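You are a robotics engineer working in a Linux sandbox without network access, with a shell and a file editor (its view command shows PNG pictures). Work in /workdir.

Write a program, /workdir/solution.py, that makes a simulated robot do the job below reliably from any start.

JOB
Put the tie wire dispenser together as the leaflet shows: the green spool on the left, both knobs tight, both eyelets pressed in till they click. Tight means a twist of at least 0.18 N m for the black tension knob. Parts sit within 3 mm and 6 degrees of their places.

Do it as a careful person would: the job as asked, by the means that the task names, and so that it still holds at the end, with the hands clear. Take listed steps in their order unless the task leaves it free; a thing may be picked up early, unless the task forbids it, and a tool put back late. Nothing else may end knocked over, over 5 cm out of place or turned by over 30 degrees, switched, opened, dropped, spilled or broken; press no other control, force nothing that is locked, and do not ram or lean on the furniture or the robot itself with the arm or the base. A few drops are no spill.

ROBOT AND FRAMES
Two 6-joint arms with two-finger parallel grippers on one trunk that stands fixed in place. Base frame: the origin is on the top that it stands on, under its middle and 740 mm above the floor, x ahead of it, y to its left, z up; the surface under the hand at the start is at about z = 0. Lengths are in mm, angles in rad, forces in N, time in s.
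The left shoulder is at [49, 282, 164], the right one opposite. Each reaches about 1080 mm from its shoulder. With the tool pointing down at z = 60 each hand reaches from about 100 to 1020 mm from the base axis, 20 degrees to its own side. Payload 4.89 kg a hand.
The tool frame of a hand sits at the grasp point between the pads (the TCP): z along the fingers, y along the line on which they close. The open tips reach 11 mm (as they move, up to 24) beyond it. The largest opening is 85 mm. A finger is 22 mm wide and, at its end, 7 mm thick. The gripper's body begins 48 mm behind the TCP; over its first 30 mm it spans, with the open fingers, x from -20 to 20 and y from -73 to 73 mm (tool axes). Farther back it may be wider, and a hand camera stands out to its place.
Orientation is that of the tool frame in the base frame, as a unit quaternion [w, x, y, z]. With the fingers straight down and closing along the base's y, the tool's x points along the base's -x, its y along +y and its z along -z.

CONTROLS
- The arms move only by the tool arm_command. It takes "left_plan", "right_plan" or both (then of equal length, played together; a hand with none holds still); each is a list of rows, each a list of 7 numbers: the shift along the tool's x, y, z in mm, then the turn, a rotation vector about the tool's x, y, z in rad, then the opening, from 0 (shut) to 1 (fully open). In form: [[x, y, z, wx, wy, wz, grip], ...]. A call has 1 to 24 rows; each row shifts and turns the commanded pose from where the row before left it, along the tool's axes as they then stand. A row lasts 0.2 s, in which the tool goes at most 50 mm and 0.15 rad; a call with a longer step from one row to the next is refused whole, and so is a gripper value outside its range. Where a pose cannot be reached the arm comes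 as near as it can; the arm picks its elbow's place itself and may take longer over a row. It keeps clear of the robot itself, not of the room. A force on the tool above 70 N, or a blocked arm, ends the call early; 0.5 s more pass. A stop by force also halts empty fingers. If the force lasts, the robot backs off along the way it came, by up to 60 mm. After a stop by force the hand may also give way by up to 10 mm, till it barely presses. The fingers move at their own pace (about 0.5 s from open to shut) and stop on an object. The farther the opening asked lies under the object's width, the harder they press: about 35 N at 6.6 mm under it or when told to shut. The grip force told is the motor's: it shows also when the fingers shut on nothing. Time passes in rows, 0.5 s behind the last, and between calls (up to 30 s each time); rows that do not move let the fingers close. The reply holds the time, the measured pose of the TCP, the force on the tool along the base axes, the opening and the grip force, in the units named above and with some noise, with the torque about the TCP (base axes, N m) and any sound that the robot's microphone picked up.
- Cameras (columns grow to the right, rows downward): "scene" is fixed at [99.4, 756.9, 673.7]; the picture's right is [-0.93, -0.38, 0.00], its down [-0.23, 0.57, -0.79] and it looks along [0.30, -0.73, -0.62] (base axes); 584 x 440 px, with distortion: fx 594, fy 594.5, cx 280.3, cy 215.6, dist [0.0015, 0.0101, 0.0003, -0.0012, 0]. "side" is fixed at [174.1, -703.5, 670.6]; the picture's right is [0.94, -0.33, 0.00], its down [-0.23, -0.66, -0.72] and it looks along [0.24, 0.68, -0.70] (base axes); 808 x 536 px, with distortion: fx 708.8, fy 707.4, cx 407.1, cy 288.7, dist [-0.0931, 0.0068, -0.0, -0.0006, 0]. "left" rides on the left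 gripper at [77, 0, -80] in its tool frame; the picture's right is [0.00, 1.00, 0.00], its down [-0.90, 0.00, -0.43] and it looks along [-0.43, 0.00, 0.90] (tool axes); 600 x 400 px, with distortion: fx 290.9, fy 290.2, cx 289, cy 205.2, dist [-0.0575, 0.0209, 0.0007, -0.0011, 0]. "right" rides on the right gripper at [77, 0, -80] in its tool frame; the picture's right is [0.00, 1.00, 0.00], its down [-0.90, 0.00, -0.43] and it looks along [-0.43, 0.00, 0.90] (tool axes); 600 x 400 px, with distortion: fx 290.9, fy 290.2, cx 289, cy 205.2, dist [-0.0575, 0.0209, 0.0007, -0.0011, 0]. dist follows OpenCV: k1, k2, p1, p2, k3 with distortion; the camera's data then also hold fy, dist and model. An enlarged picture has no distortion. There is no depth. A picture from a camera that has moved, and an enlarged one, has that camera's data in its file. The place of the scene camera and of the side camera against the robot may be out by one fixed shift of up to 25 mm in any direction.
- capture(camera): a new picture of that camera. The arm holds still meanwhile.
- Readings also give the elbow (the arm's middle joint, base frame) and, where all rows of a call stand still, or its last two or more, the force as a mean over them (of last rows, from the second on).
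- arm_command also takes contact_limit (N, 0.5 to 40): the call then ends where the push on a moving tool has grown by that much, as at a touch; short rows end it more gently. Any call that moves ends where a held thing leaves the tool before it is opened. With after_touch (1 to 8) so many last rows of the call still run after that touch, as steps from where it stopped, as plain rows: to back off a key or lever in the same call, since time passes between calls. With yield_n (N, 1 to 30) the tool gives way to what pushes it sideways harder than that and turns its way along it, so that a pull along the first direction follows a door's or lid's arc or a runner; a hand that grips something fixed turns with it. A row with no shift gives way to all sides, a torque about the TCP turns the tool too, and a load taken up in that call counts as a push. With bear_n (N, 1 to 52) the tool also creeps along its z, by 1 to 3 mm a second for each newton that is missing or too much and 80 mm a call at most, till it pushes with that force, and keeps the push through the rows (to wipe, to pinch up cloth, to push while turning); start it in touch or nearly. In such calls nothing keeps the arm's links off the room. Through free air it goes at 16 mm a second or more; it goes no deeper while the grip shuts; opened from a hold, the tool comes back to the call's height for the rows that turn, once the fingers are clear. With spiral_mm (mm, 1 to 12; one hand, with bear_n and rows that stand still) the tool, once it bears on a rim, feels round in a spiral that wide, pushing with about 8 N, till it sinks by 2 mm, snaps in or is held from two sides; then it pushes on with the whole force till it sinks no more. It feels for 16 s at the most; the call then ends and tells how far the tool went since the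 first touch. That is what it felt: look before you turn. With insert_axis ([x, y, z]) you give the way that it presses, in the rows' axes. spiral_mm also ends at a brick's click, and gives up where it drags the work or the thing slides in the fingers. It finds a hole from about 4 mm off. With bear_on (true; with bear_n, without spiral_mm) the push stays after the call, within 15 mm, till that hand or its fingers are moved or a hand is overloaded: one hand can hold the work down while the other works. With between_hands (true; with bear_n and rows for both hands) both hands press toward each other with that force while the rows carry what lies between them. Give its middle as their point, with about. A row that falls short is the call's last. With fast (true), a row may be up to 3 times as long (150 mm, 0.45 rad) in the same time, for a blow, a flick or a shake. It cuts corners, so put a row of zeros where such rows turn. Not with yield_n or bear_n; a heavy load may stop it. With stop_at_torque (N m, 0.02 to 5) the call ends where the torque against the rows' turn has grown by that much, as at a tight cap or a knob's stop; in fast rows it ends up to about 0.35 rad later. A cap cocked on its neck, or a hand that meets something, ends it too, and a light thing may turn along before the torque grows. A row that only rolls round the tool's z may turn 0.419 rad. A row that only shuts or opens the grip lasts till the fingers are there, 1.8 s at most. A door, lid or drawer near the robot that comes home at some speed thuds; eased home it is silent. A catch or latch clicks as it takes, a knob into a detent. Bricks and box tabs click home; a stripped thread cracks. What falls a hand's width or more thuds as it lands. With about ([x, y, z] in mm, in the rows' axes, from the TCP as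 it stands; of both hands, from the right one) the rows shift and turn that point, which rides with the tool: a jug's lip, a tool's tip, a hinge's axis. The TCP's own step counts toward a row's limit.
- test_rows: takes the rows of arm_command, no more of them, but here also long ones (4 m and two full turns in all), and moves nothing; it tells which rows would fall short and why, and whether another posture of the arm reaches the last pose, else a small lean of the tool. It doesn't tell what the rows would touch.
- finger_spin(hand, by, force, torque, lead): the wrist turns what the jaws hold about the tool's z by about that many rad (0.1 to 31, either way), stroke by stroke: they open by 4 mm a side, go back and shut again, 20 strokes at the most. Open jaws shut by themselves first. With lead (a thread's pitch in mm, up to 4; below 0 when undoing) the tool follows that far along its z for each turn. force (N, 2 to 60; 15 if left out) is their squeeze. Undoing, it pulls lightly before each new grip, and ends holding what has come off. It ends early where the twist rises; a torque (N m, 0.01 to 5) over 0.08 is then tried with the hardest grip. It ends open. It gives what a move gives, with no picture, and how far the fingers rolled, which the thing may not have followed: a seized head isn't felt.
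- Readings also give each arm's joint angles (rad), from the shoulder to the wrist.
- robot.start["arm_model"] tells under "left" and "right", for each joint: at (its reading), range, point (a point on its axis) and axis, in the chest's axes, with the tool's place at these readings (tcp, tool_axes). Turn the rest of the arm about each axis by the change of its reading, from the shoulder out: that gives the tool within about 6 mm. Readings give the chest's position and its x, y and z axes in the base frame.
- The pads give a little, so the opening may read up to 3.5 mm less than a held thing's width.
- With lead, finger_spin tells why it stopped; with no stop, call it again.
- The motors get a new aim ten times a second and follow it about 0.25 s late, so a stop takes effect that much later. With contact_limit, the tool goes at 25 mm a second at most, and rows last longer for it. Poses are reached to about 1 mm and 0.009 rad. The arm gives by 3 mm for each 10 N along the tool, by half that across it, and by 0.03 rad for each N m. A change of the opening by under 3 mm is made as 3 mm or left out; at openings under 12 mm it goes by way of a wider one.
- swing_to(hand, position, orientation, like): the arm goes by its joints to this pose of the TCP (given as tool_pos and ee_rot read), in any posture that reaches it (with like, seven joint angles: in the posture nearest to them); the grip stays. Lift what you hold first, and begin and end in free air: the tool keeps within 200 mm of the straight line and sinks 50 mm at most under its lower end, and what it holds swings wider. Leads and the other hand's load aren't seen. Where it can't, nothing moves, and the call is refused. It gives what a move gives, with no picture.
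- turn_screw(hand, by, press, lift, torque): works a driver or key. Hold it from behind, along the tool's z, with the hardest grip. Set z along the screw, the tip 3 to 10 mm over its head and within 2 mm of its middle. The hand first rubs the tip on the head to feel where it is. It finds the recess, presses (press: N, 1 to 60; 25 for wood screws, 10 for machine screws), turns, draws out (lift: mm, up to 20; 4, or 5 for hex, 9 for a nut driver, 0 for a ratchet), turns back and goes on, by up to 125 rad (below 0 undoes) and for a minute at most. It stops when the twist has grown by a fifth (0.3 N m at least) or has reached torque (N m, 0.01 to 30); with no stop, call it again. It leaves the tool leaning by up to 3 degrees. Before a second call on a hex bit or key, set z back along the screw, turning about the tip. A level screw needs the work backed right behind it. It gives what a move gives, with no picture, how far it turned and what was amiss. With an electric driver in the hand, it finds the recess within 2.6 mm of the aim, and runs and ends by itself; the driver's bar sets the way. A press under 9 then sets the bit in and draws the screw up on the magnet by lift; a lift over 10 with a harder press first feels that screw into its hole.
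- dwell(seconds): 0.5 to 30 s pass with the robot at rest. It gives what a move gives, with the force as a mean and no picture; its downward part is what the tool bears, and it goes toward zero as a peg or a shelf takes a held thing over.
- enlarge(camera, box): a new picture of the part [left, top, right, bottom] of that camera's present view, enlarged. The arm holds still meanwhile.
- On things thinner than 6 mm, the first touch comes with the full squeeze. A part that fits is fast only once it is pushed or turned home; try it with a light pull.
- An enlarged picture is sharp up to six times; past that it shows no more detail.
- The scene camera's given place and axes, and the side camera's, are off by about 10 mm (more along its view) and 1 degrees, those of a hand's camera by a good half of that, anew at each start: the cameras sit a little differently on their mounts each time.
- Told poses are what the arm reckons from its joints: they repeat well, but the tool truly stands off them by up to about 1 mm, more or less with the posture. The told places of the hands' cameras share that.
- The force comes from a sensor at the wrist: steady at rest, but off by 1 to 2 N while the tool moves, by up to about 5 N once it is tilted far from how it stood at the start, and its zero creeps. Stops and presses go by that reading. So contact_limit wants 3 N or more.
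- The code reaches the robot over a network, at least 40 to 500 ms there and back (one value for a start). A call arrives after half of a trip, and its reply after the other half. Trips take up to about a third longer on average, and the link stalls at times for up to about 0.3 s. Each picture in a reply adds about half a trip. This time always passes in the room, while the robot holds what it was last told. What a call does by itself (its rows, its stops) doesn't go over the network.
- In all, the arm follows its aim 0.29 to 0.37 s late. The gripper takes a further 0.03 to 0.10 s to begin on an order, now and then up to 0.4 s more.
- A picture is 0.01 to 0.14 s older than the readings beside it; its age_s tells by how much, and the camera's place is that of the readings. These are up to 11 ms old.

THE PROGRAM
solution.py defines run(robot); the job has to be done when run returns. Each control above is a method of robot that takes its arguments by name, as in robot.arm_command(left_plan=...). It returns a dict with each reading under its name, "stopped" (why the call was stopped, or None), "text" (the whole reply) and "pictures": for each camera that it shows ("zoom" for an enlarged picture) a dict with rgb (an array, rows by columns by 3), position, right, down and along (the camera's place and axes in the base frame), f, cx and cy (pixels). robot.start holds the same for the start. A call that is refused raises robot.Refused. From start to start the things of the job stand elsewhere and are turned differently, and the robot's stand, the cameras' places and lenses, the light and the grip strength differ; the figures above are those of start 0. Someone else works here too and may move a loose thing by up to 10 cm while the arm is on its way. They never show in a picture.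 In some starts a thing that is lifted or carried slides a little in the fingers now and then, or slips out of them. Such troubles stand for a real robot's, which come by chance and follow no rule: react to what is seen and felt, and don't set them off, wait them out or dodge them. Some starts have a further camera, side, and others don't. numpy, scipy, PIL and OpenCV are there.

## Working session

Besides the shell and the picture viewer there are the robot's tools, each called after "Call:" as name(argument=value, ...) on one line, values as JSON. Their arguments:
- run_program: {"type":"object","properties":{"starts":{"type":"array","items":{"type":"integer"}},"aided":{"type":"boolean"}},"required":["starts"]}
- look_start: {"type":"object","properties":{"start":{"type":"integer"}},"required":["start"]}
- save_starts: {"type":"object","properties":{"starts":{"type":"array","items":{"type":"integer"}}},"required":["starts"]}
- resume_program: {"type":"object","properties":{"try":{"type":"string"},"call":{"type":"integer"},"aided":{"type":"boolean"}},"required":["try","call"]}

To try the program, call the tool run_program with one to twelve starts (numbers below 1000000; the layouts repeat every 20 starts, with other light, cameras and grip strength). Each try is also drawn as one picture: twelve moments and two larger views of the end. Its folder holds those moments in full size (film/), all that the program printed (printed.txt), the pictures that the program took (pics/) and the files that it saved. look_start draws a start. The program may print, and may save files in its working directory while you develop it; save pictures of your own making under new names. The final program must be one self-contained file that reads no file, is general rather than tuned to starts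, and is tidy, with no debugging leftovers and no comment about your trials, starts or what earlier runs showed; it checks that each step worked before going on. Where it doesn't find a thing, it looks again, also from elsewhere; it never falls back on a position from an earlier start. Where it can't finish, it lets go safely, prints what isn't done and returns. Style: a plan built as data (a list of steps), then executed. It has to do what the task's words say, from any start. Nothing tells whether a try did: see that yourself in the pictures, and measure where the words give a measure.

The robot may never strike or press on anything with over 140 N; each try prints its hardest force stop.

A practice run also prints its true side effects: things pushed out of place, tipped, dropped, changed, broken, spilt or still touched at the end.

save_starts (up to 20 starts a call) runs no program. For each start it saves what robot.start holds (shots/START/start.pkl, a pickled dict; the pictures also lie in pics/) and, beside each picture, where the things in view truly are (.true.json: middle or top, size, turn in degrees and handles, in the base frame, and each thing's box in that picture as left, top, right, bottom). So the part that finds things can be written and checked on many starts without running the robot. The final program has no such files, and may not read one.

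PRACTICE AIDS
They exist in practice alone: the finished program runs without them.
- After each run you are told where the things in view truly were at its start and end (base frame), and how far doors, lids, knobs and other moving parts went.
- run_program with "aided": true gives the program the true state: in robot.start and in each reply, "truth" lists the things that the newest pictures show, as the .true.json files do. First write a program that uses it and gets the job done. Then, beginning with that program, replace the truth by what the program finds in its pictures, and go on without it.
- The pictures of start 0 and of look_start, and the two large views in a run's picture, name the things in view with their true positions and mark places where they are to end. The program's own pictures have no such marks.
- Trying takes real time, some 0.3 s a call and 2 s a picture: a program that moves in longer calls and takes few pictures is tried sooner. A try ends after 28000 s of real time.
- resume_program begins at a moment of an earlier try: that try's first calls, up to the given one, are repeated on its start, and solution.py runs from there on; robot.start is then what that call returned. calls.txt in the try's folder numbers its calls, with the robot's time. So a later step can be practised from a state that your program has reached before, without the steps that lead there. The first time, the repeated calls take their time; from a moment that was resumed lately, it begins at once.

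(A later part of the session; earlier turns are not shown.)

```bash
cd /workdir && cat src/30_vision.py src/35_finding.py
```

```text
# ---------------------------------------------------------------------------
# Pictures: edges, colours, and fitting shapes to them
# ---------------------------------------------------------------------------
class View:
    """An enlarged picture of a hand's camera.

    mount corrects the camera's told place, tones are taken against the reference,
    and screens are things known to stand in the way.
    """

    def __init__(self, picture, mount=Pose(), reference=(0, 0, 0), screens=()):
        u, _, vt = np.linalg.svd(np.array([picture[axis] for axis in ("right", "down", "along")]).T)
        self.told = Pose(picture["position"], u @ vt)
        self.camera = self.told @ mount
        self.f, self.middle = picture["f"], np.array([picture["cx"], picture["cy"]])
        self.size = np.array(picture["rgb"].shape[1::-1])
        self.screens = list(screens)
        level = np.log(cv2.GaussianBlur(picture["rgb"].astype(np.float32), (0, 0), 0.9) + 18)
        light = level.mean(2)
        hue = cv2.GaussianBlur(level - light[..., None], (0, 0), 0.9)
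        self.tones = np.dstack([light, 1.6 * (hue[..., 0] - hue[..., 1]), 2.4 * hue[..., 2]])
        self.tones -= np.float32(reference)
        self.edge_maps = lru_cache(4)(self.edge_maps)

    def project(self, points):
        x = self.camera.local(points)
        return self.f * x[..., :2] / np.maximum(x[..., 2:], 1) + self.middle

    def on_level(self, pixels, z):
        """Where the rays through the pixels meet the level z."""
        x = (np.asarray(pixels, float) - self.middle) / self.f
        ray = np.concatenate([x, np.ones_like(x[..., :1])], -1) @ self.camera.R.T
        return self.camera.p + ray * (z - self.camera.p[2]) / np.minimum(ray[..., 2:], -0.05)

    def shows(self, pixels, margin=4):
        return ((pixels > margin) & (pixels < self.size - 1 - margin)).all(-1)

    def grain(self, point):
        """The size of a pixel at that point."""
        return max(self.camera.local(point)[2], 1) / self.f

    def sample(self, image, pixels):
        pixels = pixels.astype(np.float32)
        return cv2.remap(image, pixels[..., 0], pixels[..., 1], cv2.INTER_LINEAR, borderMode=cv2.BORDER_REPLICATE)

    def outline(self, thing):
        """A thing's visible edge points, their pixels and normals, and how many there should be to judge it by."""
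        points, tangents = thing.edges(self.camera.p)
        pixels = self.project(points)
        along = self.project(points + 0.1 * tangents) - pixels
        shown = self.shows(pixels) & (norm(along) > 0.03 / self.grain(thing.pose.p))
        due = max(0.7 * shown.sum(), 30)
        for screen in self.screens:
            shown[shown] = ~screen.hides(points[shown], self.camera.p, 1.0)
        return points[shown], pixels[shown], unit(along[shown])[:, ::-1] * [1, -1], max(shown.sum(), due)

    def trace(self, pixels, normals, reach):
        """Offset and strength of the likeliest edge within reach pixels along each normal."""
        steps = np.arange(-reach - 2, reach + 3)
        track = pixels[:, None] + steps[:, None] * normals[:, None]
        across = normals[:, None, ::-1] * [1, -1]
        profile = np.mean([self.sample(self.tones, track + s * across) for s in (-1.5, 0, 1.5)], axis=0)
        slope = norm(profile[:, 2:] - profile[:, :-2]) / 2
        before, here, after = slope[:, :-2], slope[:, 1:-1], slope[:, 2:]
        offset = steps[2:-2] + 0.5 * (before - after) / np.minimum(before - 2 * here + after, -1e-9)
        peak = (here >= before) & (here > after) & (here > 0.012)
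        merit = peak * np.sqrt(np.minimum(here, 0.15)) * np.exp(-0.5 * (offset / (0.6 * reach)) ** 2)
        best = np.arange(len(pixels)), merit.argmax(1)
        return offset[best], here[best] * (merit[best] > 0)

    def misfit(self, thing, reach):
        """Edge points, their gaps (mm) to the picture's edges, the gaps' gradients, and weights."""
        points, pixels, normals, _ = self.outline(thing)
        if len(points) == 0:
            return points, np.zeros(0), points, np.zeros(0)
        grain = self.grain(points.mean(0))
        offset, strength = self.trace(pixels, normals, int(np.clip(reach / grain, 2, 40)))
        x = self.camera.local(points)
        gradient = np.column_stack([normals, -np.sum(normals * x[:, :2], 1) / x[:, 2]])
        gradient *= grain * self.f / x[:, 2:]
        return points, np.where(strength > 0, offset * grain, 0), gradient, np.minimum(strength / 0.05, 1)

    def match(self, thing):
        """The share, 0 to 1, of a thing's outline that the picture bears out, give or take a millimetre.

        Edges of each bearing count alike, so that long sides can't make up for missing ends.
        """
        tolerance = max(0.4, 0.9 * self.grain(thing.pose.p))
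        thing = fit(thing, [self], (4 * tolerance,), (1, 1) + (FIXED,) * 4, self.camera.R)
        _, gap, gradient, weight = self.misfit(thing, 2 * tolerance)
        normals = unit(gradient[:, :2])
        shares = np.sum(normals @ np.linalg.inv(normals.T @ normals + 0.1 * np.eye(2)) * normals, 1) / 2
        return shares @ (np.sqrt(weight) * np.exp(-0.5 * (gap / tolerance) ** 2)) * len(gap) / self.outline(thing)[3]

    def edge_maps(self, shrink):
        """For eight directions, how near each pixel of the shrunk picture lies to such an edge."""
        tones = cv2.resize(self.tones, None, fx=1 / shrink, fy=1 / shrink, interpolation=cv2.INTER_AREA)
        gx, gy = (cv2.Sobel(tones, cv2.CV_32F, dx, 1 - dx) / 8 for dx in (1, 0))
        xx, xy, yy = (gx * gx).sum(2), (gx * gy).sum(2), (gy * gy).sum(2)
        bearing, strength = 0.5 * np.arctan2(2 * xy, xx - yy), np.sqrt(xx + yy)
        grid = np.dstack(np.meshgrid(*map(np.arange, strength.shape[::-1])))
        normal = np.dstack([np.cos(bearing), np.sin(bearing)])
        crest = (strength >= self.sample(strength, grid + normal)) & (strength >= self.sample(strength, grid - normal))
        value = crest * np.clip((strength - 0.008) / 0.04, 0, 1)
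        maps = [cv2.dilate((value * np.cos(bearing - k * np.pi / 8) ** 16).astype(np.float32), CROSS) for k in range(8)]
        return np.array([cv2.GaussianBlur(m, (0, 0), 0.8) for m in maps])


CROSS = cv2.getStructuringElement(cv2.MORPH_CROSS, (3, 3))
FREE, FIXED = 0.0, 1e4
LEVER = 30.0        # mm that a turn of one radian counts as


def robust_step(jacobian, gap, weight, scale, stiffness, strain):
    """A least-squares step that discounts outliers and is drawn toward undoing the strain."""
    step = np.zeros(len(stiffness))
    for _ in range(6):
        w = weight / (1 + ((gap - jacobian @ step) / scale) ** 2)
        step = np.linalg.solve(jacobian.T @ (jacobian * w[:, None]) + np.diag(stiffness + 0.03),
                               jacobian.T @ (w * gap) - stiffness * strain)
    return step


def fit(thing, views, reaches, stiffness=(FREE,) * 6, axes=np.eye(3)):
    """Moves a thing till its outline lies on the pictures' edges, looking within each reach (mm) in turn.

    stiffness ties it to where it was: along, then about, the given axes.
    Several pictures may disagree a little: each is given an offset of its own.
    """
    start, offsets = thing.pose, np.zeros((len(views), 2))
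    stiffness = np.concatenate([stiffness, np.full(offsets.size, 4.0 if len(views) > 1 else FIXED)])
    for reach in reaches:
        pose = thing.pose
        found = [view.misfit(thing.moved(pose.shifted(view.camera.R[:, :2] @ offset)), reach)
                 for view, offset in zip(views, offsets)]
        points, gap, weight = (np.concatenate([f[i] for f in found]) for i in (0, 1, 3))
        gradient = np.concatenate([f[2] @ view.camera.R.T for f, view in zip(found, views)])
        jacobian = np.hstack([gradient @ axes, np.cross(points - pose.p, gradient) @ axes / LEVER,
                              block_diag(*[f[2][:, :2] for f in found])])
        strain = np.concatenate([(pose.p - start.p) @ axes, rotvec(pose.R @ start.R.T) @ axes * LEVER, *offsets])
        step = robust_step(jacobian, gap, weight, max(0.15, reach / 4), stiffness, strain)
        thing = thing.moved(Pose(pose.p + axes @ step[:3], rot(axes @ step[3:6] / LEVER) @ pose.R))
        offsets += step[6:].reshape(-1, 2)
    return thing


def sweep(view, guesses, span, cell, keep):
    """Slides each guess across the picture by up to span (mm), in cells of that size; gives the best few."""
    grain = view.grain(guesses[0].pose.p)
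    shrink = max(1.0, round(2 * cell / grain) / 2)
    cells = int(span / grain / shrink) + 1
    maps = np.pad(view.edge_maps(shrink), [(0, 0), (cells, cells), (cells, cells)])
    windows = np.lib.stride_tricks.sliding_window_view(maps, (2 * cells + 1,) * 2, axis=(1, 2))
    results = []
    for guess in guesses:
        _, pixels, normals, due = view.outline(guess)
        if len(pixels) < 20:
            continue
        u, v = np.minimum((pixels + 0.5) / shrink, np.array(windows.shape[2:0:-1]) - 1).astype(int).T
        direction = np.round(np.arctan2(normals[:, 1], normals[:, 0]) * 8 / np.pi).astype(int) % 8
        votes = windows[direction, v, u].sum(0) / due
        row, column = np.unravel_index(votes.argmax(), votes.shape)
        shift = (np.array([column, row]) - cells) * shrink * view.grain(guess.pose.p)
        results.append((votes.max(), guess.moved(guess.pose.shifted(view.camera.R[:, :2] @ shift))))
    return [thing for _, thing in sorted(results, key=lambda r: -r[0])[:keep]]


def triangulate(guess, views, span, cell):
    """Moves a guess to where the rays meet along which it best fits each picture."""
    normal, moment = np.eye(3) / 200, guess.pose.p / 200
    for view in views:
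        for seen in sweep(view, [guess], span, cell, 1):
            ray = unit(seen.pose.p - view.camera.p)
            across = np.eye(3) - np.outer(ray, ray)
            normal, moment = normal + across, moment + across @ seen.pose.p
    return guess.moved(Pose(np.linalg.solve(normal, moment), guess.pose.R))


def calibrate(foot, views):
    """Fits the foot's place and the camera's mount together; gives both."""
    foot, sightings = foot.moved(Pose([*foot.pose.p[:2], BOARD_TOP], foot.pose.R)), []
    for view in views:
        guesses = [foot.moved(Pose(foot.pose.p + view.camera.z * depth, rot(UP * yaw) @ foot.pose.R))
                   for depth in np.linspace(-18, 18, 7) for yaw in (-0.035, 0, 0.035)]
        fits = [fit(guess, [view], (2.5, 2, 1.5, 1.5, 1, 1), (0, 0, 0, 2, 2, 0))
                for guess in sweep(view, guesses, 25, 1.0, 3)]
        sightings.append(view.camera.inverse() @ max(fits or [foot], key=view.match).pose)
    mount, strain = Pose(), np.zeros(10)
    lever = np.array([1, 1, 1, 80, 1, 1, 1, 200, 200, 200])
    stiffness = np.array([0, 0, 2, 0] + [0.03] * 6)
    for turn, scale in enumerate((20, 4, 1, 0.5, 0.4, 0.3, 0.25, 0.2, 0.15, 0.15)):
        rows = []
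        for view, sighting in zip(views, sightings):
            view.camera = view.told @ mount
            seen = view.camera @ sighting if turn < 3 else foot.pose
            points, gap, local, weight = view.misfit(foot.moved(seen), min(4 * scale, 1.5))
            gradient = local @ view.camera.R.T
            gap = gap + np.sum(gradient * (points - foot.pose.world(seen.local(points))), 1)
            rows.append(np.column_stack([gap, weight, gradient, np.cross(points - foot.pose.p, gradient)[:, 2],
                                         -local, np.cross(local, view.camera.local(points))]))
        rows = np.concatenate(rows)
        step = robust_step(rows[:, 2:] / lever, rows[:, 0], rows[:, 1], scale, stiffness, strain)
        strain += step
        step = step / lever
        foot = foot.moved(Pose(foot.pose.p + step[:3], rot(UP * step[3]) @ foot.pose.R))
        mount = mount @ Pose(step[4:7], rot(step[7:]))
    for view in views:
        view.camera = view.told @ mount
    return foot, mount


# ---------------------------------------------------------------------------
# Finding things in pictures
# ---------------------------------------------------------------------------
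# Ranges of lightness, red over green, and blue, against the wood of the board.
COLOURS = {
    "cork": [(-1.6, 0.15, -0.7), (0.2, 0.48, -0.15)],
    "blue": [(-2.0, -1.6, 0.72), (0.6, -0.4, 2.4)],
    "green": [(-2.0, -2.2, 0.2), (0.3, -0.62, 1.1)],
    "black": [(-2.4, -0.42, 0.0), (0.2, 0.03, 0.62)],
    "white": [(-0.75, -0.42, -0.03), (1.2, 0.02, 0.6)],
    "grey": [(-1.6, -0.48, 0.12), (1.0, -0.06, 0.7)],
    "cloth": [(-1.6, 0.42, -1.1), (0.4, 1.2, -0.3)],
}
CELL = 1.5
GRID = np.dstack(np.meshgrid(np.arange(40, 720, CELL), np.arange(-800, 800, CELL), [22.0])).astype(np.float32)
GOOD_MATCH = 0.6


def coloured(tones, colour):
    low, high = COLOURS[colour]
    return ((tones >= low) & (tones <= high)).all(-1)


def from_above(view):
    """The picture's tones laid out on GRID, and where it shows any."""
    pixels = view.project(GRID)
    return view.sample(view.tones, pixels), view.shows(pixels)


def patches(mask, least_area):
    """The smallest rectangle (middle, sides, yaw) around each large patch of a mask on GRID."""
    mask = cv2.morphologyEx(mask.astype(np.uint8), cv2.MORPH_OPEN, np.ones((7, 7)))
    for contour in cv2.findContours(mask, cv2.RETR_EXTERNAL, cv2.CHAIN_APPROX_SIMPLE)[0]:
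        if cv2.contourArea(contour) * CELL ** 2 > least_area:
            middle, sides, degrees = cv2.minAreaRect(GRID[contour[:, 0, 1], contour[:, 0, 0], :2])
            yield middle, np.array(sides), np.radians(degrees)


def find_foot(view):
    """The foot, roughly, as a red oblong of its size; None if the picture shows none."""
    tones, shown = from_above(view)
    redness = tones[..., 1] + 0.4 * tones[..., 2]
    guesses = []
    for level in np.median(redness[shown]) + np.arange(0.2, 0.7, 0.1):
        for middle, sides, yaw in patches(shown & (redness > level), 15000):
            if norm(np.sort(sides) - [130, 190]) < 35:
                yaw += np.pi / 2 * (sides[0] > sides[1])
                guesses += [Thing(FOOT, Pose([*middle, BOARD_TOP], rot(UP * (yaw + half)))) for half in (0, np.pi)]
    fits = [fit(foot, [view], (5, 4, 3, 2), (0, 0, 0.3, FIXED, FIXED, 0)) for foot in guesses]
    return max((foot for foot in fits if view.match(foot) > 0.4), key=view.match, default=None)


def find_leaflet(views, board):
    """The leaflet on its stand behind the board, as a solid to keep clear of; failing that, all the room there."""
    guesses = [Thing(SHEET, board.pose @ Pose([170, y, -BOARD_TOP], rot(UP * yaw) @ rot(Y_AXIS * SHEET_LEAN)))
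               for y in range(-180, 181, 30) for yaw in (-0.06, -0.03, 0, 0.03, 0.06)]
    fits = [fit(sheet, views, (8, 6, 4, 3), (0, 0, 1, FIXED, 1, 0))
            for view in views for sheet in sweep(view, guesses, 20, 3, 3)]
    sheet = max(fits, key=lambda sheet: mean_match(sheet, views), default=None)
    if sheet and mean_match(sheet, views) > 0.7:
        return Thing(LEAFLET, sheet.pose)
    return Thing(BEHIND_BOARD, guesses[len(guesses) // 2].pose)


def wood_tone(view, foot):
    """The board's tone in this picture, against which colours are judged."""
    spots = np.array([(x, y, 0) for x in range(-150, 131, 20) for y in range(-410, 411, 20) if abs(y) > 110])
    pixels = view.project(foot.pose.world(spots))
    return np.median(view.sample(view.tones, pixels[view.shows(pixels)][None])[0], axis=0)


def find_heaps(view, foot):
    """Boxes around the heaps of cloth that the picture shows."""
    tones, shown = from_above(view)
    shown &= foot.shape.distance(foot.pose.local(GRID)) > 30
    return [Thing(Shape(boxes=[(-x, x, -y, y, 0, 45), (25 - x, x - 25, 25 - y, y - 25, 0, 130)], spacing=20),
                  Pose([*middle, 0], rot(UP * yaw)))
            for middle, sides, yaw in patches(shown & coloured(tones, "cloth"), 8000) for x, y in [sides / 2]]


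def on_grid(view, points):
    """The cells of GRID at which the points show."""
    eye = view.camera.p
    crossings = eye + (points - eye) * (GRID[0, 0, 2] - eye[2]) / np.minimum(points[:, 2:] - eye[2], -1)
    return np.round((crossings - GRID[0, 0])[:, :2] / CELL).astype(np.int32)


def near_edges(things, view, width):
    """Where on GRID the things' edges show."""
    mask = np.zeros(GRID.shape[:2], np.uint8)
    for thing in things:
        points, tangents = thing.edges(view.camera.p)
        ends = np.stack([on_grid(view, points + s * tangents) for s in (-8, 8)], 1)
        cv2.polylines(mask, list(ends), False, 1, int(width / CELL))
    return mask > 0


def round_leads(kind, view, board):
    """Places where a patch of a round part's colour and size stands out from board or table, each with its merit."""
    def share(mask, widths):
        return cv2.blur((mask & shown).astype(np.float32), (int(widths * kind.width / CELL) | 1,) * 2)

    tones, shown = from_above(view)
    corners = board.pose.world([(*BOARD.boxes[0, :2][[0, 1], ends], 0) for ends in ((0, 0), (0, 1), (1, 1), (1, 0))])
    on_board = cv2.fillConvexPoly(np.zeros(shown.shape, np.uint8), on_grid(view, corners), 1) > 0
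    wood, table = (np.median(tones[shown & where], axis=0) if (shown & where).any() else 0
                   for where in (on_board, ~on_board & coloured(tones, "grey")))
    levels = np.clip((tones - np.where(on_board[..., None], wood, table)) * 60 + 128, 0, 255).astype(np.uint8)
    contrast = (levels.astype(np.float32) - cv2.medianBlur(levels, 2 * int(1.3 * kind.width) + 1)) / 60
    mask = coloured(tones, kind.colour)
    dark = coloured(tones, "black") & (norm(contrast) > 0.2) & (on_board | (contrast[..., 0] < 0))
    if kind.colour == "white":
        mask &= contrast[..., 0] > 0.12
    elif kind.colour == "cork":
        mask &= board.shape.distance(board.pose.local(GRID + [0, 0, 2])) > 2.1
    elif kind is KNOB:
        mask = dark
    elif kind.shape is SPOOL:
        mask = dark | coloured(tones, "green")
    merit = share(mask, 0.8) - 1.5 * share(mask, 2.0)
    if kind.shape is SPOOL:
        greenness = np.minimum(3 * share(coloured(tones, "green"), 1.5), 0.2)
        merit = share(mask, 1.0) - share(mask, 2.4) + (greenness if kind is GREEN_SPOOL else -greenness)
    merit = cv2.GaussianBlur(merit, (0, 0), 2)
    peaks = (merit > 0.12) & (merit == cv2.dilate(merit, np.ones((int(1.2 * kind.width / CELL) | 1,) * 2)))
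    return [(m, part_at(kind, Pose(p))) for m, p in zip(merit[peaks], GRID[peaks])]


def bar_leads(view, fixtures):
    """Places and bearings of long straight edges beside something grey, each with its merit."""
    tones, shown = from_above(view)
    unknown = cv2.erode(shown.astype(np.uint8), np.ones((5, 5))).astype(bool) & ~near_edges(fixtures, view, 7)
    grey = cv2.dilate(coloured(tones, "grey").astype(np.uint8), np.ones((5, 5))) > 0
    leads = []
    for channel in (0, 2):
        levels = np.clip(tones[..., channel] * 130 + 140, 0, 255).astype(np.uint8)
        segments = cv2.createLineSegmentDetector().detect(levels)[0]
        for a, b in [] if segments is None else segments.reshape(-1, 2, 2):
            if 40 < norm(b - a) * CELL < 190:
                column, row = np.clip(line(a, b, 2)[0], 0, np.array(grey.shape[::-1]) - 1).astype(int).T
                share = np.mean((unknown & grey)[row, column])
                if share > 0.6:
                    axes = rot(UP * np.arctan2(a[0] - b[0], b[1] - a[1]))
                    leads.append((share * norm(b - a) * CELL / 170,
                                  part_at(BRIDGE, Pose(GRID[row, column].mean(0), axes))))
    return leads


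def attitudes(lead, view):
    """The ways in which a part might lie where a lead shows."""
    kind, pixel = lead.kind, view.project(lead.pose.p)
    if kind is BRIDGE:
        bearing = np.arctan2(-lead.pose.R[0, 1], lead.pose.R[1, 1])
        rolls = [0, 180] + [s * r for s in (-1, 1) for r in (25, 45, 57, 68, 80, 92, 110)]
        return [lead.moved(Pose(view.on_level(pixel, 20 + 45 * max(np.cos(roll), 0)),
                                rot(UP * (bearing + yaw)) @ rot(X_AXIS * pitch) @ rot(Y_AXIS * roll)))
                for roll in np.radians(rolls) for pitch in (-0.14, 0, 0.14) for yaw in (-0.03, 0, 0.03)]
    count = 110 if kind.reversible else 220
    z = np.linspace(1, 0 if kind.reversible else -1, count)
    bearing = np.arange(count) * np.pi * (3 - 5 ** 0.5)
    axes = np.column_stack([np.sqrt(1 - z * z) * np.cos(bearing), np.sqrt(1 - z * z) * np.sin(bearing), z])
    return [lead.moved(Pose(lead.pose.p, turn_onto(UP, axis))) for axis in axes]


def colour_agrees(part, view):
    """Whether the part's surface shows, and in its colour."""
    kind, eye = part.kind, view.camera.p
    if kind is BRIDGE:
        skin = [line([x, -80, z], [x, 80, z], 5)[0] for x, z in ((11, 0), (-11, 0), (7, 4), (-7, 4), (0, -4))]
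    elif kind.shape is SPOOL:
        skin = [circle(0, 0, z, 26.4, 36)[0] for z in (-12, 0, 12)]
    else:
        skin = [circle(0, 0, s * kind.height / 2, 0.38 * kind.width, 24)[0] for s in (-1, 1)]
        skin += [circle(0, 0, 0, kind.width / 2, 24)[0]]
    points = part.pose.world(np.concatenate(skin))
    for screen, grow in [(part, -0.15)] + [(screen, 1.0) for screen in view.screens]:
        points = points[~screen.hides(points, eye, grow)]
    pixels = view.project(points)
    pixels = pixels[view.shows(pixels)]
    if len(pixels) < 8 or kind.shape is SPOOL and abs(part.pose.z @ unit(eye - part.pose.p)) > 0.982:
        return False
    tones = view.sample(view.tones, pixels[None])[0]
    if kind is BARE_SPOOL:
        return np.mean(coloured(tones, GREEN_SPOOL.colour)) < 0.05
    return np.mean(coloured(tones, kind.colour)) > (0.55 if kind is BRIDGE else 0.35)


def mean_match(thing, views):
    return np.mean([view.match(thing) for view in views])


def fineness(kind):
    """The size of a sweep's cells for this kind, and the reaches of the fit that follows."""
    cell = 1.6 if kind is BRIDGE else kind.shape.radius / 22
    return cell, np.array([3, 2, 1.5, 1, 1, 0.7, 0.7]) * np.clip(cell, 0.7, 1.3)


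def recognise(guesses, views, span):
    """The part as it best fits the views, starting from the guesses; None if they don't bear it out.

    A part that may as well be standing upright is taken to be so.
    """
    def merit(part):
        sunk = -min(part.points[:, 2].min(), *(screen.distance(part.points, 0).min() for screen in views[0].screens))
        return mean_match(part, views) - 0.02 * max(sunk - 9, 0)

    kind = guesses[0].kind
    cell, reaches = fineness(kind)
    sightings = [fit(guess, [view], reaches[:5]) for view in views for guess in sweep(view, guesses, span, cell, 7)]
    fits = [fit(triangulate(sighting, views, 15, cell), views, reaches[1:]) for sighting in sightings]
    if not fits:
        return None
    best = max(fits, key=merit)
    if kind.reversible and best.pose.z[2] < 0:
        best = best.moved(best.pose @ Pose(R=rot(X_AXIS * np.pi)))
    if best.pose.z[2] > 0.85:
        level = turn_onto(best.pose.z, UP) @ best.pose.R
        top = best.pose.world([0, 0, kind.height / 2])
        upright = fit(best.moved(Pose(top - UP * kind.height / 2, level)), views, reaches, (0, 0, 0, FIXED, FIXED, 0))
        if merit(upright) > merit(best) - (0.09 if len(views) == 1 else 0.03):
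            best = upright
    if min(view.match(best) for view in views) > GOOD_MATCH - 0.08 and merit(best) > GOOD_MATCH:
        return best if any(colour_agrees(best, view) for view in views) else None
    return None


def refit(thing, view, span, stiffness, axes=np.eye(3)):
    """A thing whose place is known to within span, as it best fits the view."""
    cell, reaches = fineness(thing.kind or BRIDGE)
    starts = [thing]
    for seen in sweep(view, [thing], span, min(cell, 0.8), 1):
        ray, free = seen.pose.p - view.camera.p, 1 / (np.array(stiffness[:3]) + 0.3)
        weights = axes @ np.diag(1 / free) @ axes.T
        starts.append(thing.moved(seen.pose.shifted(ray * ((thing.pose.p - seen.pose.p) @ weights @ ray) / (ray @ weights @ ray))))
    return max((fit(start, [view], reaches[1:], stiffness, axes) for start in starts), key=view.match)


def fit_held(part, view):
    """A part in the fingers, which may have slid down or swung between them; None if the view doesn't bear it out."""
    def tried(slides, swings, stiffness):
        pivot = view.tool @ Pose([0, 0, 15])
        swung = [pivot @ Pose(R=rot(Y_AXIS * swing)) @ pivot.inverse() @ part.pose for swing in swings]
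        return [refit(part.moved(pose.shifted(-UP * slide)), view, 10, (stiffness,) * 3 + (10, 0.5, 10), view.tool.R)
                for pose in swung for slide in slides]

    def merit(seen):
        return view.match(seen) - np.dot(seen.pose.gap(part.pose), (0.002, 0.1))

    best = max(tried([0], (0, -0.1, 0.1), 3), key=merit)
    usual = 0.66 if part.kind in (KNOB, EYELET) else 0.78
    if view.match(best) < usual or np.any(np.greater(best.pose.gap(part.pose), (3, 0.15))):
        best = max([best] + tried((0, 6, 12, 18), np.linspace(-0.75, 0.75, 9), 0.4), key=merit)
    return best if view.match(best) > (0.45 if part.kind is BRIDGE else 0.6) else None


def come_to_rest(part, supports, eye):
    """The part moved along the line of sight onto what bears it, if that takes no more than 3 mm."""
    gap = min(support.distance(part.points).min() for support in supports) - 0.2
    ray = part.pose.p - eye
    return part.moved(part.pose.shifted(ray * gap / -ray[2])) if abs(gap) < 3 else part
```

```bash
cd /workdir && cat src/50_robot.py src/55_bench.py
```

```text
# ---------------------------------------------------------------------------
# A hand: moving, gripping and taking pictures
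# ---------------------------------------------------------------------------
MAX_ROWS = 24
GIVE = np.array([0.15, 0.15, 0.3])      # mm by which the arm gives to a newton, along the tool's axes


class Mishap(Exception):
    """Something didn't go as planned, and the step has to be taken up afresh."""


class NoWay(Mishap):
    """The arm can't get to a pose that was planned."""


class Hand:
    """One arm with its gripper and its camera."""

    def __init__(self, robot, name, readings):
        self.robot, self.name, self.readings = robot, name, readings
        self.arm = Arm(1 if name == "left" else -1)
        self.lens = robot.start["pictures"][name]
        self.opening = MAX_OPENING      # as last asked for
        self.kind = self.grip = None    # of the part that it holds
        self.mount, self.wood = Pose(), (0, 0, 0)
        self.foot = None                # as this hand's camera has it
        self.sounds = []
        self.aside = Pose([370, self.arm.side * 560, 400], downward())
        self.bias = np.zeros(3)         # of the pictures' told places against the readings
        self.aim = self.pose            # the commanded pose, as reckoned from the rows
        self.agreed = 1                 # calls on end whose readings bore that reckoning out

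    def reading(self, name):
        return np.array(self.readings[f"{self.name}_{name}"], float)

    @property
    def pose(self):
        axes = Rotation.from_quat(np.roll(self.reading("ee_rot"), -1)).as_matrix()
        return Pose(self.reading("tool_pos") + self.bias, axes)

    @property
    def width(self):
        return float(np.clip(self.reading("grip_width"), 0, MAX_OPENING))

    @property
    def load(self):
        return self.grip and part_at(self.kind, self.grip.held)

    @property
    def roll(self):
        return -self.arm.side * self.reading("joint angles")[-1]

    def bodies(self):
        return hand_at(self.pose, self.width, self.load)

    def balls(self):
        return self.arm.chain([*np.delete(self.reading("joint angles"), 2)[:5], self.roll])[1]

    def holds(self):
        """Whether the fingers are pressing on something as wide as the part they were to take."""
        return bool(self.grip and -4 < self.width - self.grip.width < 2.5 and self.reading("grip_force") > 5)

    def row(self, shift=(0, 0, 0), turn=(0, 0, 0)):
        return [*map(float, shift), *map(float, turn), float(self.opening / MAX_OPENING)]

    def rows(self, poses):
        return [self.row(a.local(b.p), rotvec(a.R.T @ b.R)) for a, b in zip([self.aim] + poses, poses)]

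    def command(self, rows, **options):
        """Plays the rows and tells whether they were stopped; a part that slips out is a mishap."""
        reply = self.robot.arm_command(**{f"{self.name}_plan": rows}, **options)
        self.readings.update(reply)
        self.sounds.append(str(reply.get("heard", "")))
        way, pose = [self.aim], self.pose
        for row in rows:
            start = way[-1]
            way += [start @ Pose(np.multiply(row[:3], share), rot(np.multiply(row[3:6], share)))
                    for share in np.arange(1, 11) / 10]
        self.aim = way[-1]
        if "line" in (reply["stopped"] or ""):
            self.aim = min(way, key=lambda aim: np.dot(aim.gap(pose), (1, LEVER)))
        elif reply["stopped"] or "spiral_mm" in options:
            self.aim = pose
        elif "bear_n" in options:
            self.aim = self.aim @ Pose(UP * (self.aim.local(pose.p)[2] + GIVE[2] * options["bear_n"]))
        if self.grip and not self.holds():
            raise Mishap(f"the {self.kind.name} is no longer in the {self.name} hand")
        return bool(reply["stopped"])

    def follow(self, path, **options):
        """Goes through the poses, one a row. Tells whether a stop that was asked for came; any other is a mishap."""
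        while path:
            lead_in = straight(self.aim, path[0], 49, 0.148)
            if len(lead_in) > 2:
                raise Mishap(f"the {self.name} arm fell short")
            count = MAX_ROWS - len(lead_in) + 1
            if self.command(self.rows(lead_in + path[1:count]), **options):
                if not options:
                    raise Mishap(f"the {self.name} arm was stopped: {self.readings['stopped']}")
                return True
            if not options:
                astray = np.any(np.greater(self.aim.gap(self.pose), (1.6, 0.02)))
                self.agreed = 1 if astray else self.agreed + 1
                self.aim = self.aim.toward(self.pose, max(1 / self.agreed, 0.25))
            path = path[count:]
        return False

    def reaches(self, path):
        """Whether the robot holds that it can follow the path."""
        every = len(path) // (MAX_ROWS - 2) + 1
        reply = self.robot.test_rows(**{f"{self.name}_plan": self.rows(path[every - 1:-1:every] + path[-1:])})
        return "fall short" not in reply["text"]

    def move(self, goal, step=20.0):
        """Goes straight to the goal, and makes sure that it is there."""
        for _ in range(3):
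            self.follow(straight(self.aim, goal, step))
            if self.agreed > 1:
                return
        if norm(self.pose.p - goal.p) > 4:
            raise Mishap(f"the {self.name} arm can't get to its place")

    def rise(self, height, step=20.0):
        self.follow(straight(self.aim, self.aim.shifted(UP * height), step) + [self.aim.shifted(UP * height)])

    def lift(self, height):
        """Raises what it holds, gently; what turns out to be fast to something is let go."""
        if self.touch(self.aim.shifted(UP * height), 12 if self.kind.shape is SPOOL else 6.5) > 4:
            self.open_to(self.width + 12)
            raise Mishap(f"the {self.kind.name} is caught on something")

    def ease(self, idle):
        """A row that gives way to the sideways force that has come on since the idle reading."""
        return self.row((self.reading("ft_force") - idle) @ self.aim.R * GIVE * [1, 1, 0])

    def touch(self, goal, force=6.0):
        """Feels its way straight to the goal; gives the distance by which a touch left it short."""
        self.follow(straight(self.aim, goal, 4.5), contact_limit=force)
        return norm(self.pose.p - goal.p)

    def open_to(self, opening):
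        self.grip, self.opening = None, min(opening, MAX_OPENING)
        self.command([self.row()])

    def take(self, kind, grip):
        """Shuts the fingers on a part; tells whether they have it."""
        self.open_to(grip.width - 10 if grip.width > 24 else 0)
        self.kind, self.grip = kind, grip
        if not self.holds():
            self.grip = None
        return bool(self.grip)

    def picture(self, point=None, span=0.0):
        """An enlarged picture that takes in span mm around the point, or all that the camera sees."""
        size = np.array(self.lens["rgb"].shape[1::-1])
        middle, half = size / 2, size / 2
        if point is not None:
            seen = (self.pose @ CAMERA @ self.mount).local(point)
            ray = seen[:2] / max(seen[2], 1)
            ray *= 1 + self.lens.get("dist", [0])[0] * min(ray @ ray, 1)
            half = half * np.clip(self.lens["f"] * span / max(seen[2], 1) / size[1], 1 / 6, 1)
            middle = np.clip(ray * self.lens["f"] + [self.lens["cx"], self.lens["cy"]], half, size - half)
        box = [int(round(x)) for x in (*(middle - half), *(middle + half))]
        return self.robot.enlarge(camera=self.name, box=box)["pictures"]["zoom"]

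    def view(self, point=None, span=0.0, screens=()):
        view = View(self.picture(point, span), self.mount, self.wood)
        view.tool = view.told @ CAMERA.inverse()
        view.screens = [Thing(fingers(round(self.width)), view.tool), *screens]
        shift = 0.3 * (view.tool.p - self.pose.p)
        self.bias, self.aim = self.bias + shift, self.aim.shifted(shift)
        return view


# ---------------------------------------------------------------------------
# The bench: what is known of it, getting about over it, and looking at it
# ---------------------------------------------------------------------------
# Places of a camera from the foot (ahead, out to its own side, up), with the tool's pitch.
VIEWPOINTS = ((-60, 290, 520, 0.25), (-10, 150, 470, 0.3), (-130, 420, 450, 0.3), (60, 380, 490, 0.4))
# Yaw, pitch and distance of the looks at the foot by which a camera's mount is found.
CALIBRATION_LOOKS = ((0, 0.45, 340), (-1.3, 0, 250), (0, -0.25, 250), (1.3, 0, 250))
CLEAR_HEIGHT = 400.0


def replanning(action, *arguments):
    """Does the action; where it finds no way, that pose is barred and it plans anew."""
    for _ in range(8):
        with suppress(NoWay):
            return action(*arguments)
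    return action(*arguments)


class Bench:
    """Both hands and the things around them."""

    def __init__(self, robot):
        readings = dict(robot.start)
        self.hands = [Hand(robot, name, readings) for name in ("left", "right")]
        self.table, self.mast = Thing(TABLE, Pose()), Thing(MAST, Pose())
        self.board = self.foot = None
        self.clutter = []       # the leaflet, and heaps of cloth
        self.loose = []         # parts that lie about
        self.filled = []        # seats that have their part
        self.doubted = []       # parts seen from afar that a close look didn't bear out
        self.barred = []        # hands and poses that the robot declined

    def other(self, hand):
        return self.hands[hand is self.hands[0]]

    def mounted(self, foot):
        return [part_at(seat.kind, foot.pose @ seat.pose) for seat in self.filled]

    def things(self, hand, without=None):
        """All that is known to be on the bench, as this hand has it."""
        foot = hand.foot or self.foot
        dispenser = [Thing(WALL, self.board.pose), self.board, foot, *self.mounted(foot)] if foot else []
        loose = [part for part in self.loose if part is not without]
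        return [self.table, self.mast] + self.clutter + dispenser + loose

    def space(self, hand, without=None, alone=False):
        """What the hand has to keep clear of; alone, if the other is taken to be parked."""
        other = self.other(hand)
        balls = other.arm.chain(other.arm.joints(other.aside))[1] if alone else other.balls()
        return Space(hand.arm, self.things(hand, without) + ([] if alone else other.bodies()),
                     balls, [pose for whose, pose in self.barred if whose is hand])

    def travel(self, hand, goal, opening=None, onward=()):
        """Goes to the goal by a clear way, having made sure that the arm can also go onward from there."""
        widest = max(hand.width, opening or 0)
        routes = list(itertools.islice(self.space(hand).routes(hand.aim, goal, widest, hand.load), 0, 7, 3))
        for route in routes:
            if hand.reaches(route + list(onward)):
                hand.opening = opening or hand.opening
                hand.follow(route + [goal])
                return
        self.barred.append((hand, [goal, *onward][-1]))
        raise NoWay(f"the {hand.name} hand has no clear way")

    def go_to(self, hand, pose):
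        if hand.pose.gap(pose)[0] > 10:
            self.travel(hand, pose, None if hand.grip else MAX_OPENING)

    def park(self, hand):
        self.go_to(hand, hand.aside)

    def overlook(self, index):
        """Brings each hand to a viewpoint over its own half of the bench."""
        ahead, aside, height, pitch = VIEWPOINTS[index]
        x, y, _ = self.board.pose.p if self.board else (350, 0, 0)
        for hand in sorted(self.hands, key=lambda hand: hand.arm.side * hand.pose.p[1]):
            self.go_to(hand, aimed(np.array([x + ahead, y + hand.arm.side * aside, height]), 0, downward(0, pitch)))

    def look(self, hand, point, span, without=None, screens=()):
        """A view of that span around the point, with whatever may stand in its way."""
        sight = line(hand.pose.world(CAMERA.p), point, 20)[0]
        things = [thing for thing in self.things(hand, without) if thing not in (self.board, self.table)]
        things += [self.board.moved(self.board.pose.shifted(-3 * UP)), *self.other(hand).bodies()[:2], *screens]
        return hand.view(point, span, [thing for thing in things if thing.distance(sight, span).min() < span])

    def survey(self):
        """Finds the foot, sets each camera by it, and finds the leaflet, other clutter and the parts."""
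        for hand in self.hands:
            hand.wood = (0, 0, 0)
            hand.rise(max(CLEAR_HEIGHT - hand.pose.p[2], 0), 40)
        self.sight_foot()
        self.board = Thing(BOARD, self.foot.pose)
        self.clutter = [find_leaflet([], self.board)]
        for hand in self.hands:
            self.set_camera(hand)
        self.foot = self.hands[0].foot.moved(self.hands[0].foot.pose.toward(self.hands[1].foot.pose, 0.5))
        self.board = Thing(BOARD, Pose([*self.foot.pose.p[:2], BOARD_TOP], self.foot.pose.R))
        self.overlook(0)
        wide = [hand.view() for hand in self.hands]
        for hand, view in zip(self.hands, wide):
            hand.wood = wood_tone(view, self.board)
            view.tones -= hand.wood
        self.clutter = [find_leaflet(wide, self.board)] + [heap for view in wide for heap in find_heaps(view, self.foot)]
        self.search(KINDS)

    def sight_foot(self):
        for index in range(len(VIEWPOINTS)):
            self.overlook(index)
            for hand in self.hands:
                self.foot = find_foot(hand.view())
                if self.foot:
                    return
        raise Mishap("the dispenser's foot is nowhere to be seen")

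    def set_camera(self, hand):
        """Finds how the camera sits on its mount, and the foot's exact place, from several sides."""
        self.park(self.other(hand))
        middle, views = self.foot.pose.world([0, 0, 26]), []
        for yaw, pitch, distance in CALIBRATION_LOOKS:
            self.travel(hand, aimed(middle, distance, downward(hand.arm.side * yaw, pitch)))
            views.append(hand.view(middle, 210))
        foot, mount = calibrate(self.foot, views)
        if min(view.match(foot) for view in views) < 0.45:
            raise Mishap(f"the {hand.name} camera doesn't make out the foot")
        hand.foot, hand.mount = foot, mount

    def missing(self, kind):
        return kind.count - sum(x.kind is kind for x in self.loose + self.filled + [h for h in self.hands if h.grip])

    def search(self, kinds):
        """Looks from one viewpoint after another till all parts of these kinds are accounted for."""
        for index in range(len(VIEWPOINTS)):
            if not any(self.missing(kind) for kind in kinds):
                return
            self.overlook(index)
            tiles = [(hand, hand.view([self.board.pose.p[0] + ahead, hand.pose.p[1], 0], 400 + 30 * index))
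                     for hand in self.hands for ahead in (-130, 110)]
            for kind in kinds:
                self.follow_leads(kind, tiles, index)

    def follow_leads(self, kind, tiles, failures):
        """Enlarges the likeliest signs of a kind of part, and notes the parts that they turn out to be."""
        leads = []
        for hand, tile in tiles if self.missing(kind) else ():
            found = bar_leads(tile, [self.board, self.foot]) if kind is BRIDGE else round_leads(kind, tile, self.board)
            for merit, lead in found:
                others = [self.foot, self.mast, Thing(ARM_BASES, Pose()), *self.clutter, *self.doubted, *tile.screens]
                unlikely = any(thing.hides(lead.pose.p[None], tile.camera.p, 8)[0] for thing in others)
                leads.append((merit * (0.3 if unlikely else 1), hand, tile, lead))
        tried, tries = [], self.missing(kind) + 3 + 2 * failures
        least = (0.76 if kind in (KNOB, EYELET) else 0.68) - 0.05 * failures
        for _, hand, tile, lead in sorted(leads, key=lambda entry: -entry[0]):
            if not self.missing(kind) or len(tried) == tries:
                return
            known = self.loose + self.mounted(self.foot)
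            if (any(norm(lead.pose.p - spot) < 0.6 * kind.width for spot in tried)
                    or any(part.hides(lead.pose.p[None], tile.camera.p, 2)[0] for part in known)):
                continue
            tried.append(lead.pose.p)
            view = self.look(hand, lead.pose.p, 3 * kind.shape.radius + 20)
            part = recognise(attitudes(lead, view), [view], 0.8 * kind.shape.radius)
            if (part and view.match(part) > least and -15 < part.pose.p[2] < 130
                    and all(norm(part.pose.p - x.pose.p) > 9 for x in known)):
                self.loose.append(part)

    def look_closely(self, hand, target, known_as, earlier):
        """A view of the target from close by, and from another side than in the earlier views."""
        radius = target.shape.radius
        tool = plan_look(self.space(hand, known_as), hand.pose, target, 195 + radius, earlier)
        if tool is None:
            raise Mishap(f"the {hand.name} hand can't get a close look")
        self.travel(hand, tool, MAX_OPENING)
        return self.look(hand, target.pose.p, 2.2 * radius + 36, known_as)

    def inspect(self, hand, part):
        """Looks at a loose part from close by and from several sides; gives it as it truly lies."""
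        self.park(self.other(hand))
        kind, views, lead = part.kind, [], part
        for _ in range(3):
            views.append(replanning(self.look_closely, hand, lead, part, views))
            found = recognise(attitudes(lead, views[-1]), views[-2:], 30)
            lead = found or lead
            if found and len(views) > 1:
                found = come_to_rest(found, [self.table, self.board, hand.foot], views[-1].camera.p)
                self.loose[self.loose.index(part)] = found
                return found
            if lead is part and len(views) > 1:
                break
        self.loose.remove(part)
        self.doubted.append(part)
        raise Mishap(f"the {kind.name} isn't where it was seen")
```

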